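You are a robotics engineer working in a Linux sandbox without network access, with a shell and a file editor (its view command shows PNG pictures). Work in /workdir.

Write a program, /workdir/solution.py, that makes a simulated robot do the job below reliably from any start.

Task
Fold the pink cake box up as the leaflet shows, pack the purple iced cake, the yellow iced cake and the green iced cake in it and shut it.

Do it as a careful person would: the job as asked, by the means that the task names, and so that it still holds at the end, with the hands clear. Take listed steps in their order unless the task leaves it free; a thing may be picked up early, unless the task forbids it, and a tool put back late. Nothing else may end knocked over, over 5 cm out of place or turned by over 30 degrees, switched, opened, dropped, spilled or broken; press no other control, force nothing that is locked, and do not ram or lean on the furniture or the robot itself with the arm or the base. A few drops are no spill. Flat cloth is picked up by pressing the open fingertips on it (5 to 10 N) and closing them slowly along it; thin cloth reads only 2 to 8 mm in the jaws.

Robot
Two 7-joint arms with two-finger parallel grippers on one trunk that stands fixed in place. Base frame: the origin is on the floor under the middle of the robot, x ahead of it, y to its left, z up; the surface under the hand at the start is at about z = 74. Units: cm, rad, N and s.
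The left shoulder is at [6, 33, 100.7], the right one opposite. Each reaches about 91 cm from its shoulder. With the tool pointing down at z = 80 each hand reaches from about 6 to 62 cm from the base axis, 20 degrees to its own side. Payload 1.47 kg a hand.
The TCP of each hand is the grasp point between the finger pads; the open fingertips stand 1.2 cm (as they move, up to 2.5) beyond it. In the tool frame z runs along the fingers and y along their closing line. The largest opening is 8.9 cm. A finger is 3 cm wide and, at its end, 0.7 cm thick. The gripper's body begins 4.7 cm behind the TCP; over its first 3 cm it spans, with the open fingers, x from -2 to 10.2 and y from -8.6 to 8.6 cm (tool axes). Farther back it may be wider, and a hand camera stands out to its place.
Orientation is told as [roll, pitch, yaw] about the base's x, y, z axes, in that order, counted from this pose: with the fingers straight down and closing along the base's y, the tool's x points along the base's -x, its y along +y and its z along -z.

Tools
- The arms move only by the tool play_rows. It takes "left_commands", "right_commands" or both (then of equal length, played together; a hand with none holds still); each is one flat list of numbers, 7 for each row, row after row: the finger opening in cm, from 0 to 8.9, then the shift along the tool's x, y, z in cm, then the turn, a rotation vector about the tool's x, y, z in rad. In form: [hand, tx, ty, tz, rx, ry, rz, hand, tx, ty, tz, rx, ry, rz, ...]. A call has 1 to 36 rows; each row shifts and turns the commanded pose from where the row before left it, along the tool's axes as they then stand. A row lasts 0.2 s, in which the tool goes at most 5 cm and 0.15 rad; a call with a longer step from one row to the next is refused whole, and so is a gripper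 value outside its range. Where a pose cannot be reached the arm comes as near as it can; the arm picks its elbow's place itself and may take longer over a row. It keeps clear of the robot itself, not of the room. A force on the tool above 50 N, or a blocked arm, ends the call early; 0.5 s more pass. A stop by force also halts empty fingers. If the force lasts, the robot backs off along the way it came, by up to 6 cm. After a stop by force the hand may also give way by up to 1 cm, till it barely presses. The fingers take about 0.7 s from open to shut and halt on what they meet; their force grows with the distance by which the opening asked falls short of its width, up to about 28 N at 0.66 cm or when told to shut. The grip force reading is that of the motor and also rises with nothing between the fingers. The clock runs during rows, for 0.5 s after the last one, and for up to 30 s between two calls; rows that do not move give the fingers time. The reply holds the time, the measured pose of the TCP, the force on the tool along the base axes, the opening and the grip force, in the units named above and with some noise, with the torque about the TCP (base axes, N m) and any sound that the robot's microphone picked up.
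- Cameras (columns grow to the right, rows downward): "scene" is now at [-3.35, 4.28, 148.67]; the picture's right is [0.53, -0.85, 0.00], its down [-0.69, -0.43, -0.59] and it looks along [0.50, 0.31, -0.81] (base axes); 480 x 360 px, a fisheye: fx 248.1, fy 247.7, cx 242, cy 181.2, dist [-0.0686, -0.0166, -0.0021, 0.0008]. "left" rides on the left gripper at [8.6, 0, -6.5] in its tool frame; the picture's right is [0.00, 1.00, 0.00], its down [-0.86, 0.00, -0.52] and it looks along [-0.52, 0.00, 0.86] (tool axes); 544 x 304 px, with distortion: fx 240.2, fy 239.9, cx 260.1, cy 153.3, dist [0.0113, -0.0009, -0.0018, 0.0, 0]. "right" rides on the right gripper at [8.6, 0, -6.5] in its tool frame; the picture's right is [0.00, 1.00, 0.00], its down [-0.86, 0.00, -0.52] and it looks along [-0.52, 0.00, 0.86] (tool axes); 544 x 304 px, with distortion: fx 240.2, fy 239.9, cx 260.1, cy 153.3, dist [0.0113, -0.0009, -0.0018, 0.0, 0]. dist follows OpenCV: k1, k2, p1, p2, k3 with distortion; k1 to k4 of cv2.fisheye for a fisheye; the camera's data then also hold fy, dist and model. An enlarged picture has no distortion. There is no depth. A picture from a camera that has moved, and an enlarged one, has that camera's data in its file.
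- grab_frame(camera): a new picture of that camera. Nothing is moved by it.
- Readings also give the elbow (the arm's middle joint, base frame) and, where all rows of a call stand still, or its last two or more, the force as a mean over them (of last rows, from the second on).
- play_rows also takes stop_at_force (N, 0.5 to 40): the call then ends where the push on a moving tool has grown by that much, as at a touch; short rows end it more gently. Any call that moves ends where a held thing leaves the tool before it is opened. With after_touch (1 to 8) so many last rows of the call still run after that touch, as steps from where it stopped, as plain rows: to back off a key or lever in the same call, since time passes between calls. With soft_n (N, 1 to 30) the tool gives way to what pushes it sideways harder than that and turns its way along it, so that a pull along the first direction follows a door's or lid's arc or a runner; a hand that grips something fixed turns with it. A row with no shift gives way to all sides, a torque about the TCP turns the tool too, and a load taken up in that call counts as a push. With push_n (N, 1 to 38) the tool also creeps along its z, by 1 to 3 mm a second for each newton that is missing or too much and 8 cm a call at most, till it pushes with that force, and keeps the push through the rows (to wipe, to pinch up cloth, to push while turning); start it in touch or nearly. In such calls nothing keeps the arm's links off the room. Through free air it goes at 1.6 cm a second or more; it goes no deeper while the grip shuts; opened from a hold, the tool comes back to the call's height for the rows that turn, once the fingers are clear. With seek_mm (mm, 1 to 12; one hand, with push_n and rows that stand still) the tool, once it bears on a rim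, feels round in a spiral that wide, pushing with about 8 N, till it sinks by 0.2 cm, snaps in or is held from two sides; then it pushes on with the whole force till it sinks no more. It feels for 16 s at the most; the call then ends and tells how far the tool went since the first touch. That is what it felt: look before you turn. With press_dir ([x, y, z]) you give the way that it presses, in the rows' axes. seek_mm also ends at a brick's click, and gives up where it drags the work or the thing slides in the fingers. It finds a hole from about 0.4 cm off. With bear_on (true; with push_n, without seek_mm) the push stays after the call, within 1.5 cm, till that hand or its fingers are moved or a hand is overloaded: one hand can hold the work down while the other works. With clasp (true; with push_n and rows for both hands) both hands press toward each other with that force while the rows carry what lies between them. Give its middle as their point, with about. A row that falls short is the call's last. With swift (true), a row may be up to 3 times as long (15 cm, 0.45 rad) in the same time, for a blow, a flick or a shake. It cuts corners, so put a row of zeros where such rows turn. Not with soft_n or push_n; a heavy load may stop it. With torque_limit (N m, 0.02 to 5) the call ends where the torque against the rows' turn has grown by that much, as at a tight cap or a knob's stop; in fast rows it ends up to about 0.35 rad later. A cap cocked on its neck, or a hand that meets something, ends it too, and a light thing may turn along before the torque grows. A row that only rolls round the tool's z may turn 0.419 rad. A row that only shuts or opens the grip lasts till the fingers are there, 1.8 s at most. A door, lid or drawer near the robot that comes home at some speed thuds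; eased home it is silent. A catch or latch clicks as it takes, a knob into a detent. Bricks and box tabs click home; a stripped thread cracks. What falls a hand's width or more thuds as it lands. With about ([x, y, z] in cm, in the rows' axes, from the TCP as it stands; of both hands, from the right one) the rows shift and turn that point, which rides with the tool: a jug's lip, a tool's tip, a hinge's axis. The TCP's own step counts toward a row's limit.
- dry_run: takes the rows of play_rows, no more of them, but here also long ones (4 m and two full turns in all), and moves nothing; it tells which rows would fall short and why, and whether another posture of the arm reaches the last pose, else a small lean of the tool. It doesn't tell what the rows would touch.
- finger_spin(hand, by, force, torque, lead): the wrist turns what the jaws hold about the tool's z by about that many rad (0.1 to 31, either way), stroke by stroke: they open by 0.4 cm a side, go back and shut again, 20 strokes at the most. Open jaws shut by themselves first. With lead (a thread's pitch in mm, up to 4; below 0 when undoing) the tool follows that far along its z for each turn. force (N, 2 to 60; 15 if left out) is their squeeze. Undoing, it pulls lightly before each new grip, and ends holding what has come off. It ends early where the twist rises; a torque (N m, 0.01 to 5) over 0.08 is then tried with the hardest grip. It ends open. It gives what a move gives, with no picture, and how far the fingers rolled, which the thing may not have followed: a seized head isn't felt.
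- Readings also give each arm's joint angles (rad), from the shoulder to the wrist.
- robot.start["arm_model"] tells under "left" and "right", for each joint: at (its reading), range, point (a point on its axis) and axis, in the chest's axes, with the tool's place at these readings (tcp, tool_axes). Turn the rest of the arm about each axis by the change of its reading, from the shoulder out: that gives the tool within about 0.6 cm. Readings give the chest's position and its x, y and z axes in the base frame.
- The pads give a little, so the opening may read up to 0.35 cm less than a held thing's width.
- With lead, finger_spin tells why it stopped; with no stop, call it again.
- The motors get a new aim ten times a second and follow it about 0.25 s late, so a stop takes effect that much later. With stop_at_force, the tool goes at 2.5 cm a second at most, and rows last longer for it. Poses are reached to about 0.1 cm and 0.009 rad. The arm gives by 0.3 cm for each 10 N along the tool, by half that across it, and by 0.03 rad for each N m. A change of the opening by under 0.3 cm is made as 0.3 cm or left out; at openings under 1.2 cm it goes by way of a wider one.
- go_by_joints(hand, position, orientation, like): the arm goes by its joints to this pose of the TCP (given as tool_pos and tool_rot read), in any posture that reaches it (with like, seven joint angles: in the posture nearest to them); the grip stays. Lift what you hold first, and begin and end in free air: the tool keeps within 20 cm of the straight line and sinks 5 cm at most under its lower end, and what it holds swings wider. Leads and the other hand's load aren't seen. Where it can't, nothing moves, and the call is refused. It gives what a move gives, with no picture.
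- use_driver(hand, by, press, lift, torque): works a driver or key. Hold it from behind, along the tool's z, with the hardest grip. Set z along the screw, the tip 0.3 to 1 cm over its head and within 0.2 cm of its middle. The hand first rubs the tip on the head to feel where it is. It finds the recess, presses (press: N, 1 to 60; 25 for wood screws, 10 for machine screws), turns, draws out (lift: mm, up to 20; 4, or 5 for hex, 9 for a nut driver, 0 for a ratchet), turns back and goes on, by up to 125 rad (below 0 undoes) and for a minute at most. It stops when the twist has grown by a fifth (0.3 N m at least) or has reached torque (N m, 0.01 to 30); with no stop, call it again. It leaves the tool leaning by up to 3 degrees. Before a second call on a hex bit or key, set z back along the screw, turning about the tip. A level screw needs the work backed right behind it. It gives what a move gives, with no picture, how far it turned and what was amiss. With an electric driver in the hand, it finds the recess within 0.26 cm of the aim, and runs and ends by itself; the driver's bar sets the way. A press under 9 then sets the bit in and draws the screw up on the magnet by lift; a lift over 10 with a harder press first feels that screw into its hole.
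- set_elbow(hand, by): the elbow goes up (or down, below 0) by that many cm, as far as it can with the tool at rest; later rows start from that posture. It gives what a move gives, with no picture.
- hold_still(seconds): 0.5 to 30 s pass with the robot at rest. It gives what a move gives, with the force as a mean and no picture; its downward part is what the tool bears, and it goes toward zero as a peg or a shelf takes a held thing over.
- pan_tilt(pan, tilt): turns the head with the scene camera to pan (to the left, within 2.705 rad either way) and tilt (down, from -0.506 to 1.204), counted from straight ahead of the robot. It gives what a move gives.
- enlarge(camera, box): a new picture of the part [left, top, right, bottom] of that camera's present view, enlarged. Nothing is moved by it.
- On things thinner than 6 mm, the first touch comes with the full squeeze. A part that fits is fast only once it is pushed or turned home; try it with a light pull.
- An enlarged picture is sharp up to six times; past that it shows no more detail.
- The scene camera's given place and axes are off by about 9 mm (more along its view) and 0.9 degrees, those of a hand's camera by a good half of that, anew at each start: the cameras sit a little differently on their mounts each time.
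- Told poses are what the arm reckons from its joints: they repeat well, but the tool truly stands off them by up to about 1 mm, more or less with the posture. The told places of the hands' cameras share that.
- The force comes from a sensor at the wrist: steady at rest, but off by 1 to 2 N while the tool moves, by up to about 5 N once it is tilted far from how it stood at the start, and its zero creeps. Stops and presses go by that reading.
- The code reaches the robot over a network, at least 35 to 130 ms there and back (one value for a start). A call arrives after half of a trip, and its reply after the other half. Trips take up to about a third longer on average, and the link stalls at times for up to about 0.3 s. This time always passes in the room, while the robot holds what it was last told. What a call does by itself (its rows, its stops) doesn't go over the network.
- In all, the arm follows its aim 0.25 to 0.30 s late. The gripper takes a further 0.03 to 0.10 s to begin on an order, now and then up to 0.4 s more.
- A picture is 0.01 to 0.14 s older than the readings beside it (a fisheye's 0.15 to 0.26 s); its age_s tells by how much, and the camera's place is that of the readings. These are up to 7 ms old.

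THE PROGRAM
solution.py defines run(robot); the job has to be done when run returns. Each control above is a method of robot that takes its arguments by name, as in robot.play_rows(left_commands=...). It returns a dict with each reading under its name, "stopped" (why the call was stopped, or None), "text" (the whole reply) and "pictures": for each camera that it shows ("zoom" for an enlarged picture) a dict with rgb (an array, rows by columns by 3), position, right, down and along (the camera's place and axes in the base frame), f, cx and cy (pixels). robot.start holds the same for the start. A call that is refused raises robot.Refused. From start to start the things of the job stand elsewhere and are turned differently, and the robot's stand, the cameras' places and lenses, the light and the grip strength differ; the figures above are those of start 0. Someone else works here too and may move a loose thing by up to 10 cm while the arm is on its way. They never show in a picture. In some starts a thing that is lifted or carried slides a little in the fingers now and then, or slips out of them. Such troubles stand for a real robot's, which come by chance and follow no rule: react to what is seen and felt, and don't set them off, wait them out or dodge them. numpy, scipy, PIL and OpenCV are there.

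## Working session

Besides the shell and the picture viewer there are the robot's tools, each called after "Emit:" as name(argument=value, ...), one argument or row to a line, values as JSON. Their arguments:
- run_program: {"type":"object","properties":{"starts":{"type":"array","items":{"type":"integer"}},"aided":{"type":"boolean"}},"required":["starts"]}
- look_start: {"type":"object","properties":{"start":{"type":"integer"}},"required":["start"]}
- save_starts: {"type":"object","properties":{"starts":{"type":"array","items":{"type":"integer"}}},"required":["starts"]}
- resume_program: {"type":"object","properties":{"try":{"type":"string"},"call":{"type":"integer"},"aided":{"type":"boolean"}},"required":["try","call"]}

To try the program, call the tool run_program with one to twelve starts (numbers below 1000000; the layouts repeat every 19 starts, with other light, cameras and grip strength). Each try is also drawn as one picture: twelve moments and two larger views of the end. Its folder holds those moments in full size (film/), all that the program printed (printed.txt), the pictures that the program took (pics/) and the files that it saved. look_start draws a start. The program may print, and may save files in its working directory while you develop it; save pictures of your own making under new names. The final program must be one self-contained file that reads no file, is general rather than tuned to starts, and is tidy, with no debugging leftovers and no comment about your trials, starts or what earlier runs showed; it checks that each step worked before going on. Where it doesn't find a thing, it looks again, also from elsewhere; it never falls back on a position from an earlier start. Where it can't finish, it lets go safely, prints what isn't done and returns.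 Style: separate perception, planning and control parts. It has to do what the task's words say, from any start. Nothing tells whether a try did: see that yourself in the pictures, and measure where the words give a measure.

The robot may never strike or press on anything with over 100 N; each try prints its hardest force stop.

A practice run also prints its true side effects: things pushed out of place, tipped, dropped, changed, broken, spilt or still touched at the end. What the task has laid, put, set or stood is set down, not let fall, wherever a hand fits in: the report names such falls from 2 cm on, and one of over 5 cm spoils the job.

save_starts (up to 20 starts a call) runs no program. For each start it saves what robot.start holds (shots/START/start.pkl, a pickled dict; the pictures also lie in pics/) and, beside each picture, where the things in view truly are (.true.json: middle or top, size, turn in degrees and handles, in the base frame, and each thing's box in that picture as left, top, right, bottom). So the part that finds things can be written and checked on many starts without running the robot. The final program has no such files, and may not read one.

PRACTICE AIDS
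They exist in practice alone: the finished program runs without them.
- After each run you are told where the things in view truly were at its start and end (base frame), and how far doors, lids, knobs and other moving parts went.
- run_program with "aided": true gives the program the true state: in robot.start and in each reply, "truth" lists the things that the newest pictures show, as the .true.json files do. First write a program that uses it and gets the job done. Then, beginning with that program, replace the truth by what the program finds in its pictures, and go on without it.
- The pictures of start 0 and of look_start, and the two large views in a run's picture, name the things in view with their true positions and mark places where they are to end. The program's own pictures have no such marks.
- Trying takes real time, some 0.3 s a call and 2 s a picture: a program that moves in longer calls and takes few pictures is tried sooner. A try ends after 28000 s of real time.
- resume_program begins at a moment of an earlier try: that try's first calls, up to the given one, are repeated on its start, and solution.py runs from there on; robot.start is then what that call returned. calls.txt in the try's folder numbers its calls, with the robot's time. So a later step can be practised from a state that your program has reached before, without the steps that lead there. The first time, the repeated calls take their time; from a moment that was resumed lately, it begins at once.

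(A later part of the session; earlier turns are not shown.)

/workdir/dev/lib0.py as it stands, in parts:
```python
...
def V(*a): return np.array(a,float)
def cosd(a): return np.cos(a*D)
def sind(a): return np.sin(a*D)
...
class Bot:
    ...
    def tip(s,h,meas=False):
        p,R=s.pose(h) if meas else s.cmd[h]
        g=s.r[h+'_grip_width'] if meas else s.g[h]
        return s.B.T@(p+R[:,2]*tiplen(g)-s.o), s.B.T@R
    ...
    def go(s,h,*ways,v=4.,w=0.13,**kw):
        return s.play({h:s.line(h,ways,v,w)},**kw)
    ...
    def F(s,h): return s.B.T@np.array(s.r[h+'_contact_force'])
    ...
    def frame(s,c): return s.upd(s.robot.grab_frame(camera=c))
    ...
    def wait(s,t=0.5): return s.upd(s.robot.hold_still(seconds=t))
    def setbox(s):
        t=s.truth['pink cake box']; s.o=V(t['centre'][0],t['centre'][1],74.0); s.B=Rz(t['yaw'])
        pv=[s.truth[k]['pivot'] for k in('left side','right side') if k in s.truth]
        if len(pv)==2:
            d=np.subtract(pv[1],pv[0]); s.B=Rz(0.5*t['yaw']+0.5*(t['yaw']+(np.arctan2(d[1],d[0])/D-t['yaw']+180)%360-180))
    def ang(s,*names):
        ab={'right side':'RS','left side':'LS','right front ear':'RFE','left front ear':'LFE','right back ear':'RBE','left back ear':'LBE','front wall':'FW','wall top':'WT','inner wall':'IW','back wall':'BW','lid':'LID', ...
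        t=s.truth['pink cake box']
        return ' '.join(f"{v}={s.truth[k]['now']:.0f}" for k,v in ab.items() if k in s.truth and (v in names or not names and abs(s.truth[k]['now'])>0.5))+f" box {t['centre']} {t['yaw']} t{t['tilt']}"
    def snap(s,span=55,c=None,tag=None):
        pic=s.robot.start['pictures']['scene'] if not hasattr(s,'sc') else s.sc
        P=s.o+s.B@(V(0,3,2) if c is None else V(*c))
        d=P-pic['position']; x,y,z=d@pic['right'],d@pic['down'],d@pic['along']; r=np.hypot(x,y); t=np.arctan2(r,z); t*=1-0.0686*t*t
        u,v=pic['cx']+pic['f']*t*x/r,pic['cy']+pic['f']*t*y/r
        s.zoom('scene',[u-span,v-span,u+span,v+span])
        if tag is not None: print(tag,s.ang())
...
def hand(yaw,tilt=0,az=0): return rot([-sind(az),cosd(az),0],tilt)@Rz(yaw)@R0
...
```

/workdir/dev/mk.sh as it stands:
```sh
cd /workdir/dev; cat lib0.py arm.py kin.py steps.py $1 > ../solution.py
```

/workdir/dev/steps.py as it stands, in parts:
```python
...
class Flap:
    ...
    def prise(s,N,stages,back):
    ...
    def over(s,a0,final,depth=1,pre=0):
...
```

View /tmp/a.png

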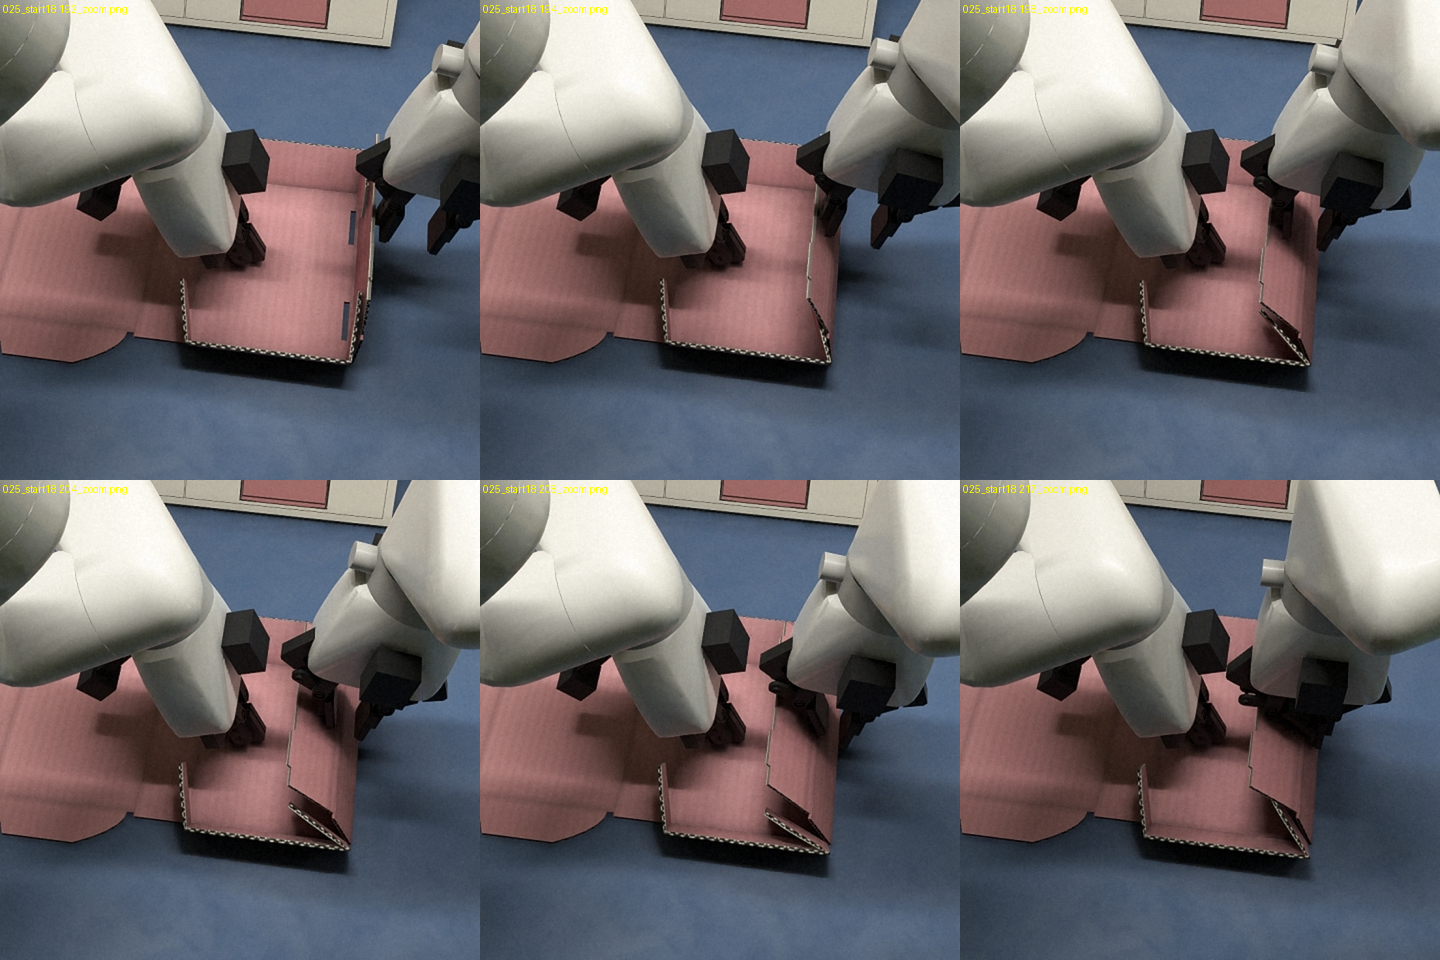

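```bash
cd /workdir
tail -2 runs/023_start18/calls.txt; cat > dev/e10.py <<'E'
def run(robot):
    b=Bot(robot); b.o=V(0,0,74); b.g[L]=0
    b.sc=b.frame('scene')['pictures']['scene']
    b.setbox(); h=Rr
    R=hand(-180,10,-90)
    b.go(h,(V(0,-14,3.5),),(V(0,-14,9),),(V(0,-17,9),R,0),(V(0,-17,2),)); b.snap(tag='rest')
    for a in (60,90,110,125,140,150,160,170,180):
        b.go(h,(V(0,-11.1-3.3*cosd(a)-0.15*sind(a)-0.65,0.14+0.65*min(a,180)/180+3.3*sind(a)-0.15*cosd(a)-0.1),),v=0.7); b.snap(); print(a,b.F(h),b.ang('RFE','RS','FW','WT','IW'))
    b.go(h,(V(0,-10,4),),(V(0,-15,4),),(V(0,-15,9),),v=0.7); b.snap(tag='rest')
E
sh dev/mk.sh e10.py
```

```text
162 233.6 s play_rows
163 233.7 s enlarge
```

Emit:
resume_program(
  try="023_start18",
  call=163,
  aided=true,
)

```text
start 18: the program ran to its end; ended at 251 s after 23 calls; force stops 1, the hardest at 50 N; side effects: cake box is still touched; picture: runs/026_start18/film.png
truly, at the start (base frame, cm): pink cake box middle [47.5, 12.4, 74.1], turned -70.0 degrees; purple iced cake middle [45.3, 31.1, 75.2], turned -51.0 degrees; pink cake box inside top [47.7, 12.4, 74.3], turned -70.0 degrees; yellow iced cake middle [38.7, 41.2, 75.2], turned -82.0 degrees; green iced cake middle [50.7, -7.1, 75.2], turned -174.0 degrees; pink cake box left back ear middle [52.0, 25.5, 74.1], turned to 0.0 degrees (shut 90.0, open 0.0); pink cake box left side middle [43.8, 22.5, 74.1], turned to 0.0 degrees (shut 90.0, open 0.0); pink cake box left lid wing middle [60.5, 27.6, 74.1], turned to 0.0 degrees (shut 90.0, open 0.0); pink cake box right front ear middle [42.8, -0.9, 74.1], turned to -0.0 degrees (shut 90.0, open 0.0); pink cake box left front ear middle [35.3, 19.4, 74.1], turned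 to -0.0 degrees (shut 90.0, open 0.0); pink cake box right side middle [51.3, 2.2, 74.1], turned to 0.0 degrees (shut 90.0, open 0.0); pink cake box front wall middle [39.2, 9.3, 74.1], turned to -0.0 degrees (shut 90.0, open 0.0); pink cake box wall top middle [36.9, 8.5, 74.1], turned to -0.0 degrees (shut 90.0, open 0.0); pink cake box inner wall middle [34.6, 7.6, 74.1], turned to 0.0 degrees (shut 90.0, open 0.0); pink cake box right back ear middle [59.5, 5.3, 74.1], turned to 0.0 degrees (shut 90.0, open 0.0); pink cake box back wall middle [55.8, 15.4, 74.1], turned to -0.0 degrees (shut 90.0, open 0.0)
truly, at the end (base frame, cm): pink cake box middle [47.4, 4.8, 74.1], turned -1.0 degrees; purple iced cake middle [47.9, 41.0, 75.2], turned -51.0 degrees; pink cake box inside top [47.4, 5.0, 74.3], turned -1.0 degrees; yellow iced cake middle [38.7, 41.2, 75.2], turned -82.0 degrees; green iced cake middle [30.9, -28.0, 75.2], turned -174.0 degrees; pink cake box back wall middle [47.5, 13.6, 74.2], turned to 0.0 degrees (shut 90.0, open 0.0); pink cake box left back ear middle [40.0, 11.7, 77.1], turned to 77.4 degrees (shut 90.0, open 0.0); pink cake box right back ear middle [55.0, 11.6, 77.2], turned to 77.1 degrees (shut 90.0, open 0.0); pink cake box right side middle [57.0, 4.7, 76.1], turned to 62.1 degrees (shut 90.0, open 0.0); pink cake box left side middle [37.8, 4.9, 76.1], turned to 63.9 degrees (shut 90.0, open 0.0); pink cake box inner wall middle [47.2, -7.0, 76.5], turned to 76.5 degrees (shut 90.0, open 0.0); pink cake box front wall middle [47.3, -4.0, 74.2], turned to 1.2 degrees (shut 90.0, open 0.0); pink cake box left front ear middle [40.1, -2.1, 77.2], turned to 75.5 degrees (shut 90.0, open 0.0); pink cake box right front ear middle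 [54.6, -2.3, 77.3], turned to 74.7 degrees (shut 90.0, open 0.0); pink cake box wall top middle [47.3, -6.5, 74.3], turned to 7.8 degrees (shut 90.0, open 0.0); pink cake box lid middle [47.6, 21.9, 74.2], turned to -0.0 degrees (shut 90.0, open 0.0)
truly, parts that move: pink cake box left back ear turns from 90 (shut) to 0 (open) degrees: 0 at the start, 0 to 77.7 on the way, 77.4 at the end; pink cake box left side turns from 90 (shut) to 0 (open) degrees: 0 at the start, 0 to 63.9 on the way, 63.9 at the end; pink cake box left lid wing turns from 90 (shut) to 0 (open) degrees: 0 at the start, 0 to 0 on the way, 0 at the end; pink cake box right front ear turns from 90 (shut) to 0 (open) degrees: -0 at the start, -0 to 75 on the way, 74.7 at the end; pink cake box left front ear turns from 90 (shut) to 0 (open) degrees: -0 at the start, -0 to 75.8 on the way, 75.5 at the end; pink cake box right side turns from 90 (shut) to 0 (open) degrees: 0 at the start, 0 to 62.1 on the way, 62.1 at the end; pink cake box front wall turns from 90 (shut) to 0 (open) degrees: -0 at the start, -0.4 to 13.4 on the way, 1.2 at the end; pink cake box wall top turns from 90 (shut) to 0 (open) degrees: -0 at the start, -0 to 20.3 on the way, 7.8 at the end
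rest RS=62 LS=64 RFE=74 LFE=75 RBE=77 LBE=78 FW=1 WT=8 IW=43 box [47.3, 3.8, 74.1] 0.0 t0
60 [-0.59 -1.8   0.2 ] RS=62 RFE=74 FW=2 WT=12 IW=67 box [47.3, 3.8, 74.1] 0.0 t0
90 [ 0.41 -2.5  -0.4 ] RS=62 RFE=74 FW=10 WT=15 IW=79 box [47.3, 3.8, 74.1] 0.0 t0
110 [ 0.31 -3.5  -0.3 ] RS=62 RFE=74 FW=13 WT=18 IW=91 box [47.3, 3.8, 74.1] 0.0 t0
125 [ 0.11 -2.2   1.2 ] RS=62 RFE=74 FW=6 WT=17 IW=97 box [47.4, 4.8, 74.1] -1.0 t0
140 [ 0.01 -3.4   1.6 ] RS=62 RFE=74 FW=5 WT=17 IW=109 box [47.4, 4.8, 74.1] -1.0 t0
150 [ 0.81 -3.7   1.4 ] RS=62 RFE=74 FW=4 WT=17 IW=119 box [47.4, 4.8, 74.1] -1.0 t0
160 [ 0.71 -3.4   1.5 ] RS=62 RFE=75 FW=2 WT=17 IW=130 box [47.4, 4.8, 74.1] -1.0 t0
170 [ 0.41 -3.    1.9 ] RS=62 RFE=75 FW=-0 WT=17 IW=140 box [47.4, 4.8, 74.1] -1.0 t0
180 [ 0.31 -2.1   2.7 ] RS=62 RFE=75 FW=-0 WT=16 IW=150 box [47.4, 4.8, 74.1] -1.0 t0
rest RS=62 LS=64 RFE=75 LFE=76 RBE=77 LBE=77 FW=1 WT=8 IW=76 box [47.4, 4.8, 74.1] -1.0 t0
```

```bash
cd /workdir
cat > dev/e12.py <<'E'
def run(robot):
    b=Bot(robot); b.o=V(0,0,74); b.g[L]=0
    b.sc=b.frame('scene')['pictures']['scene']
    b.setbox(); b.snap(tag='start')
    h=Rr; N=('RS','RFE','FW','WT','IW')
    f=Flap(b,h,(0,-11.3),(0,-1),4.5,-180,N)
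    if not f.prise(9,(6,16,30,45,62),28): return
    f.over(25,175)
    R=hand(-180)
    b.go(h,(V(0,-11.9,9),R,3),(V(0,-11.9,2.0),),(None,None,0)); b.wait(); b.snap(); print('pinch',b.F(h),b.r['right_grip_width'],b.ang(*N))
    for a in (15,30,45,60):
        b.go(h,(V(0,-6.65-4.95*cosd(a)+1.7*sind(a/3),0.14+4.95*sind(a)+1.7*cosd(a/3)),hand(-180,a/3,90)),v=0.8); b.snap(); print(a,b.F(h),b.ang(*N))
    a=35; b.go(h,(V(0,-6.65-4.95*cosd(a)+1.7*sind(20),0.14+4.95*sind(a)+1.7*cosd(20)),),(None,None,3),v=0.8); b.go(h,(b.tip(h)[0]+V(0,0,7),hand(-180))); b.snap(tag='rest')
E
sh dev/mk.sh e12.py
```

```text
(no output)
```

Emit:
resume_program(
  try="018_start18",
  call=128,
  aided=true,
)

```text
start 18: the program ran to its end; ended at 251 s after 39 calls; force stops 0; side effects: cake box is still touched; picture: runs/027_start18/film.png
truly, at the start (base frame, cm): pink cake box middle [47.5, 12.4, 74.1], turned -70.0 degrees; purple iced cake middle [45.3, 31.1, 75.2], turned -51.0 degrees; pink cake box inside top [47.7, 12.4, 74.3], turned -70.0 degrees; yellow iced cake middle [38.7, 41.2, 75.2], turned -82.0 degrees; green iced cake middle [50.7, -7.1, 75.2], turned -174.0 degrees; pink cake box left back ear middle [52.0, 25.5, 74.1], turned to 0.0 degrees (shut 90.0, open 0.0); pink cake box left side middle [43.8, 22.5, 74.1], turned to 0.0 degrees (shut 90.0, open 0.0); pink cake box left lid wing middle [60.5, 27.6, 74.1], turned to 0.0 degrees (shut 90.0, open 0.0); pink cake box right front ear middle [42.8, -0.9, 74.1], turned to -0.0 degrees (shut 90.0, open 0.0); pink cake box left front ear middle [35.3, 19.4, 74.1], turned to -0.0 degrees (shut 90.0, open 0.0); pink cake box right side middle [51.3, 2.2, 74.1], turned to 0.0 degrees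 (shut 90.0, open 0.0); pink cake box front wall middle [39.2, 9.3, 74.1], turned to -0.0 degrees (shut 90.0, open 0.0); pink cake box wall top middle [36.9, 8.5, 74.1], turned to -0.0 degrees (shut 90.0, open 0.0); pink cake box inner wall middle [34.6, 7.6, 74.1], turned to 0.0 degrees (shut 90.0, open 0.0); pink cake box right back ear middle [59.5, 5.3, 74.1], turned to 0.0 degrees (shut 90.0, open 0.0); pink cake box back wall middle [55.8, 15.4, 74.1], turned to -0.0 degrees (shut 90.0, open 0.0)
truly, at the end (base frame, cm): pink cake box middle [47.2, 3.0, 74.1], turned 0.0 degrees; purple iced cake middle [47.9, 41.0, 75.2], turned -51.0 degrees; pink cake box inside top [47.2, 3.2, 74.3], turned 0.0 degrees; yellow iced cake middle [38.7, 41.2, 75.2], turned -82.0 degrees; green iced cake middle [30.9, -28.0, 75.2], turned -174.0 degrees; pink cake box back wall middle [47.3, 11.8, 74.1], turned to 0.2 degrees (shut 90.0, open 0.0); pink cake box right back ear middle [55.5, 9.8, 77.3], turned to 77.3 degrees (shut 90.0, open 0.0); pink cake box left back ear middle [39.0, 9.9, 77.3], turned to 77.6 degrees (shut 90.0, open 0.0); pink cake box right side middle [57.3, 2.9, 75.8], turned to 48.6 degrees (shut 90.0, open 0.0); pink cake box left side middle [37.1, 3.1, 75.8], turned to 48.6 degrees (shut 90.0, open 0.0); pink cake box inner wall middle [47.2, -5.7, 75.6], turned to 35.6 degrees (shut 90.0, open 0.0); pink cake box front wall middle [47.2, -5.8, 74.1], turned to -0.1 degrees (shut 90.0, open 0.0); pink cake box right front ear middle [55.2, -3.6, 77.5], turned to 84.9 degrees (shut 90.0, open 0.0); pink cake box left front ear middle [39.1, -3.5, 77.5], turned to 85.2 degrees (shut 90.0, open 0.0); pink cake box wall top middle [47.1, -7.8,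 74.5], turned to 120.2 degrees (shut 90.0, open 0.0); pink cake box lid middle [47.3, 20.1, 74.2], turned to -0.1 degrees (shut 90.0, open 0.0)
truly, parts that move: pink cake box left back ear turns from 90 (shut) to 0 (open) degrees: 0 at the start, 0 to 77.7 on the way, 77.6 at the end; pink cake box left side turns from 90 (shut) to 0 (open) degrees: 0 at the start, 0 to 63.9 on the way, 48.6 at the end; pink cake box left lid wing turns from 90 (shut) to 0 (open) degrees: 0 at the start, 0 to 0 on the way, 0 at the end; pink cake box right front ear turns from 90 (shut) to 0 (open) degrees: -0 at the start, -0 to 94.5 on the way, 84.9 at the end; pink cake box left front ear turns from 90 (shut) to 0 (open) degrees: -0 at the start, -0 to 94.7 on the way, 85.2 at the end; pink cake box right side turns from 90 (shut) to 0 (open) degrees: 0 at the start, 0 to 62.1 on the way, 48.6 at the end; pink cake box front wall turns from 90 (shut) to 0 (open) degrees: -0 at the start, -0.1 to 5.1 on the way, -0.1 at the end; pink cake box wall top turns from 90 (shut) to 0 (open) degrees: -0 at the start, -0 to 133 on the way, 120.2 at the end
start RS=62 LS=64 RFE=75 LFE=76 RBE=77 LBE=78 box [47.2, 2.9, 74.1] 0.0 t0
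jump right [0.4  0.06 0.   2.3  0.24 0.73 0.23] [0.515, 0.066, -0.108, 2.293, 0.251, 0.73, 0.229] None low 86.74287691781066 87.2206137076661 86.74287691781066
edge 4.338681371610065 0.08713730434930295 [-1.66 -7.31  4.1 ]
  0 7.4 3.91  6 7.8 3.81  16 8.4 3.74  30 9.8 3.7  45 11.5 3.75lift [2.37 3.78] [-1.05 -8.31  4.9 ] RS=62 RFE=75 FW=-0 WT=37 IW=18 box [47.2, 3.0, 74.1] 0.0 t0
down RS=62 RFE=75 FW=-0 WT=11 IW=3 box [47.2, 3.0, 74.1] 0.0 t0
over [3.32 2.74] [-1.95 -8.91  3.5 ] RS=62 RFE=75 FW=-0 WT=27 IW=10 box [47.2, 3.0, 74.1] 0.0 t0
over [0.06 3.75] [-0.28 -4.    2.1 ] RS=62 RFE=75 FW=4 WT=41 IW=45 box [47.2, 3.0, 74.1] 0.0 t0
over [-2.24  2.91] [ 0.91 -2.19  2.7 ] RS=62 RFE=75 FW=-0 WT=86 IW=45 box [47.2, 3.0, 74.1] 0.0 t0
over [-3.53  0.94] [-1.39 -1.01  5.5 ] RS=62 RFE=94 FW=-0 WT=133 IW=42 box [47.2, 3.0, 74.1] 0.0 t0
rest RS=50 LS=51 RFE=86 LFE=86 RBE=77 LBE=78 WT=122 IW=36 box [47.2, 3.0, 74.1] 0.0 t0
pinch [ 0.2  0.4 -0.3] 0.0 RS=50 RFE=86 FW=-0 WT=122 IW=36 box [47.2, 3.0, 74.1] 0.0 t0
15 [ 0.   0.  -0.4] RS=50 RFE=86 FW=-0 WT=121 IW=36 box [47.2, 3.0, 74.1] 0.0 t0
30 [0.2 0.2 0.2] RS=50 RFE=85 FW=-0 WT=121 IW=36 box [47.2, 3.0, 74.1] 0.0 t0
45 [-0.   0.4  0.1] RS=49 RFE=85 FW=-0 WT=121 IW=36 box [47.2, 3.0, 74.1] 0.0 t0
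60 [-0.3  0.4  0.3] RS=49 RFE=85 FW=-0 WT=121 IW=36 box [47.2, 3.0, 74.1] 0.0 t0
rest RS=49 LS=49 RFE=85 LFE=85 RBE=77 LBE=78 WT=120 IW=36 box [47.2, 3.0, 74.1] 0.0 t0
```

```bash
cd /workdir; ls; ls dev runs; cat dev/lib0.py
```

```text
dev
pics
runs
shots
solution.py
start0
dev:
arm.py
cam.py
e1.py
e10.py
e11.py
e12.py
e2.py
e3.py
e4.py
e5.py
e6.py
e7.py
e8.py
e9.py
kin.py
lib0.py
mk.sh
mont.py
steps.py

runs:
002_start0
003_start0
004_start9
005_start9
006_start9
007_start9
008_start9
009_start18
010_start18
011_start18
012_start18
013_start18
014_start18
015_start18
016_start18
017_start18
018_start18
019_start18
020_start18
021_start18
022_start18
023_start18
024_start18
025_start18
026_start18
027_start18
import numpy as np, json, pickle, re
from scipy.spatial.transform import Rotation as Rot
np.set_printoptions(precision=2,suppress=True,linewidth=200)
R0=np.diag([-1.,1,-1])
D=np.pi/180
def rot(ax,a): return Rot.from_rotvec(np.array(ax,float)/np.linalg.norm(ax)*a*D).as_matrix()
def Rx(a): return rot([1,0,0],a)
def Ry(a): return rot([0,1,0],a)
def Rz(a): return rot([0,0,1],a)
def V(*a): return np.array(a,float)
def cosd(a): return np.cos(a*D)
def sind(a): return np.sin(a*D)
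def tiplen(g): return -2.96+np.sqrt(30.25-(g/2-0.92)**2)
L,Rr='left','right'
class Bot:
    def __init__(s,robot):
        s.robot=robot; s.r=robot.start if 'left_tool_pos' in robot.start else robot.hold_still(seconds=0.5)
        s.g={h:(0 if s.r[h+'_gripper_force']>10 else min(8.9,s.r[h+'_grip_width'])) for h in(L,Rr)}
        s.truth={}; s.upd(s.r); s.cmd={h:s.pose(h) for h in (L,Rr)}; s.o=V(0,0,0); s.B=np.eye(3); s.n=0
    def upd(s,r):
        if 'left_tool_pos' in r: s.r=r
        for t in r.get('truth',[]) or []: s.truth[t['name'].replace('pink cake box ','')]=t
        return r
    def pose(s,h):
        r=s.r
        return np.array(r[h+'_tool_pos']), Rot.from_euler('xyz',r[h+'_tool_rot']).as_matrix()@R0
    def rows(s,h,path):
        p,R=s.cmd[h]; out=[]
        for q,S,g in path:
            out+=[float(g)]+list(R.T@(q-p))+list(Rot.from_matrix(R.T@S).as_rotvec()); p,R=q,S
        return [float(v) for v in out]
    def tip(s,h,meas=False):
        p,R=s.pose(h) if meas else s.cmd[h]
        g=s.r[h+'_grip_width'] if meas else s.g[h]
        return s.B.T@(p+R[:,2]*tiplen(g)-s.o), s.B.T@R
    def line(s,h,ways,v=4.,w=0.13):
        # ways: (tip position in work frame, orientation in the work frame, opening)
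        p,R=s.tip(h); g0=s.g[h]; path=[]
        for way in ways:
            q=np.array(way[0],float) if way[0] is not None else p; S=way[1] if len(way)>1 and way[1] is not None else R
            g=way[2] if len(way)>2 else g0
            rv=Rot.from_matrix(R.T@S).as_rotvec()
            n=int(max(np.linalg.norm(q-p)/v,np.linalg.norm(rv)/w,abs(g-g0)/2.5))+1
            for i in range(1,n+1):
                Ri=s.B@R@Rot.from_rotvec(rv*i/n).as_matrix(); gi=g0+(g-g0)*i/n
                path.append((s.o+s.B@(p+(q-p)*i/n)-Ri[:,2]*tiplen(gi),Ri,gi))
            p,R,g0=q,S,g
        return path
    def play(s,paths,**kw):
        n=max(len(p) for p in paths.values())
        paths={h:p+[p[-1]]*(n-len(p)) for h,p in paths.items()}
        i=0;again=0
        while i<n:
            r=s.upd(s.robot.play_rows(**{h+'_commands':s.rows(h,p[i:i+36]) for h,p in paths.items()},**kw))
            for h,p in paths.items():
                q=p[i:i+36][-1]; s.cmd[h]=q[:2]; s.g[h]=q[2]
                m=s.pose(h); e=np.linalg.norm(m[0]-q[0]); a=Rot.from_matrix(m[1].T@q[1]).magnitude()
                if r['stopped'] or kw.get('push_n'): s.cmd[h]=m
                elif np.linalg.norm(r[h+'_contact_force'])<2.5 and (e>0.5 or a>0.04):
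                    print('  SHORT',h,round(e,2),round(a,3),r[h+'_joint angles'],r['text'].split('\n')[-1][:200]); s.cmd[h]=m
            for ln in r['text'].split('\n'):
                if re.search('click|thud|sound|heard|crack',ln): print('  TEXT',ln)
            if r['stopped']:
                if 'held thing left' in r['stopped'] and again<4:
                    again+=1; print('  (left)',end=''); i+=int(re.search(r'row (\d+)',r['stopped']).group(1))-1; continue
                if 'as much as was asked' not in r['stopped']: print('  stopped:',r['stopped'])
                break
            i+=36
        return r
    def go(s,h,*ways,v=4.,w=0.13,**kw):
        return s.play({h:s.line(h,ways,v,w)},**kw)
    def both(s,lw,rw,v=4.,w=0.13,**kw):
        return s.play({L:s.line(L,lw,v,w),Rr:s.line(Rr,rw,v,w)},**kw)
    def F(s,h): return s.B.T@np.array(s.r[h+'_contact_force'])
    def show(s,h,tag=''):
        print(tag,h[0],s.tip(h,True)[0],'e',s.tip(h,True)[0]-s.tip(h)[0],'F',s.F(h),'g',s.r[h+'_grip_width'])
    def frame(s,c): return s.upd(s.robot.grab_frame(camera=c))
    def zoom(s,c,box): return s.upd(s.robot.enlarge(camera=c,box=[float(b) for b in box]))
    def wait(s,t=0.5): return s.upd(s.robot.hold_still(seconds=t))
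    def setbox(s):
        t=s.truth['pink cake box']; s.o=V(t['centre'][0],t['centre'][1],74.0); s.B=Rz(t['yaw'])
        pv=[s.truth[k]['pivot'] for k in('left side','right side') if k in s.truth]
        if len(pv)==2:
            d=np.subtract(pv[1],pv[0]); s.B=Rz(0.5*t['yaw']+0.5*(t['yaw']+(np.arctan2(d[1],d[0])/D-t['yaw']+180)%360-180))
    def ang(s,*names):
        ab={'right side':'RS','left side':'LS','right front ear':'RFE','left front ear':'LFE','right back ear':'RBE','left back ear':'LBE','front wall':'FW','wall top':'WT','inner wall':'IW','back wall':'BW','lid':'LID','left lid wing':'LW','right lid wing':'RW','lid flap':'FL'}
        t=s.truth['pink cake box']
        return ' '.join(f"{v}={s.truth[k]['now']:.0f}" for k,v in ab.items() if k in s.truth and (v in names or not names and abs(s.truth[k]['now'])>0.5))+f" box {t['centre']} {t['yaw']} t{t['tilt']}"
    def snap(s,span=55,c=None,tag=None):
        pic=s.robot.start['pictures']['scene'] if not hasattr(s,'sc') else s.sc
        P=s.o+s.B@(V(0,3,2) if c is None else V(*c))
        d=P-pic['position']; x,y,z=d@pic['right'],d@pic['down'],d@pic['along']; r=np.hypot(x,y); t=np.arctan2(r,z); t*=1-0.0686*t*t
        u,v=pic['cx']+pic['f']*t*x/r,pic['cy']+pic['f']*t*y/r
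        s.zoom('scene',[u-span,v-span,u+span,v+span])
        if tag is not None: print(tag,s.ang())
# orientation in the box frame: spin (0: closing along box x, camera to the box's front), lean toward azimuth az by tilt
def ori(spin=0,tilt=0,az=0):
    return rot([-sind(az),cosd(az),0],tilt)@Rz(90+spin)@R0

def hand(yaw,tilt=0,az=0): return rot([-sind(az),cosd(az),0],tilt)@Rz(yaw)@R0
def yawof(R): return np.arctan2(-R[1,0],-R[0,0])/D
```

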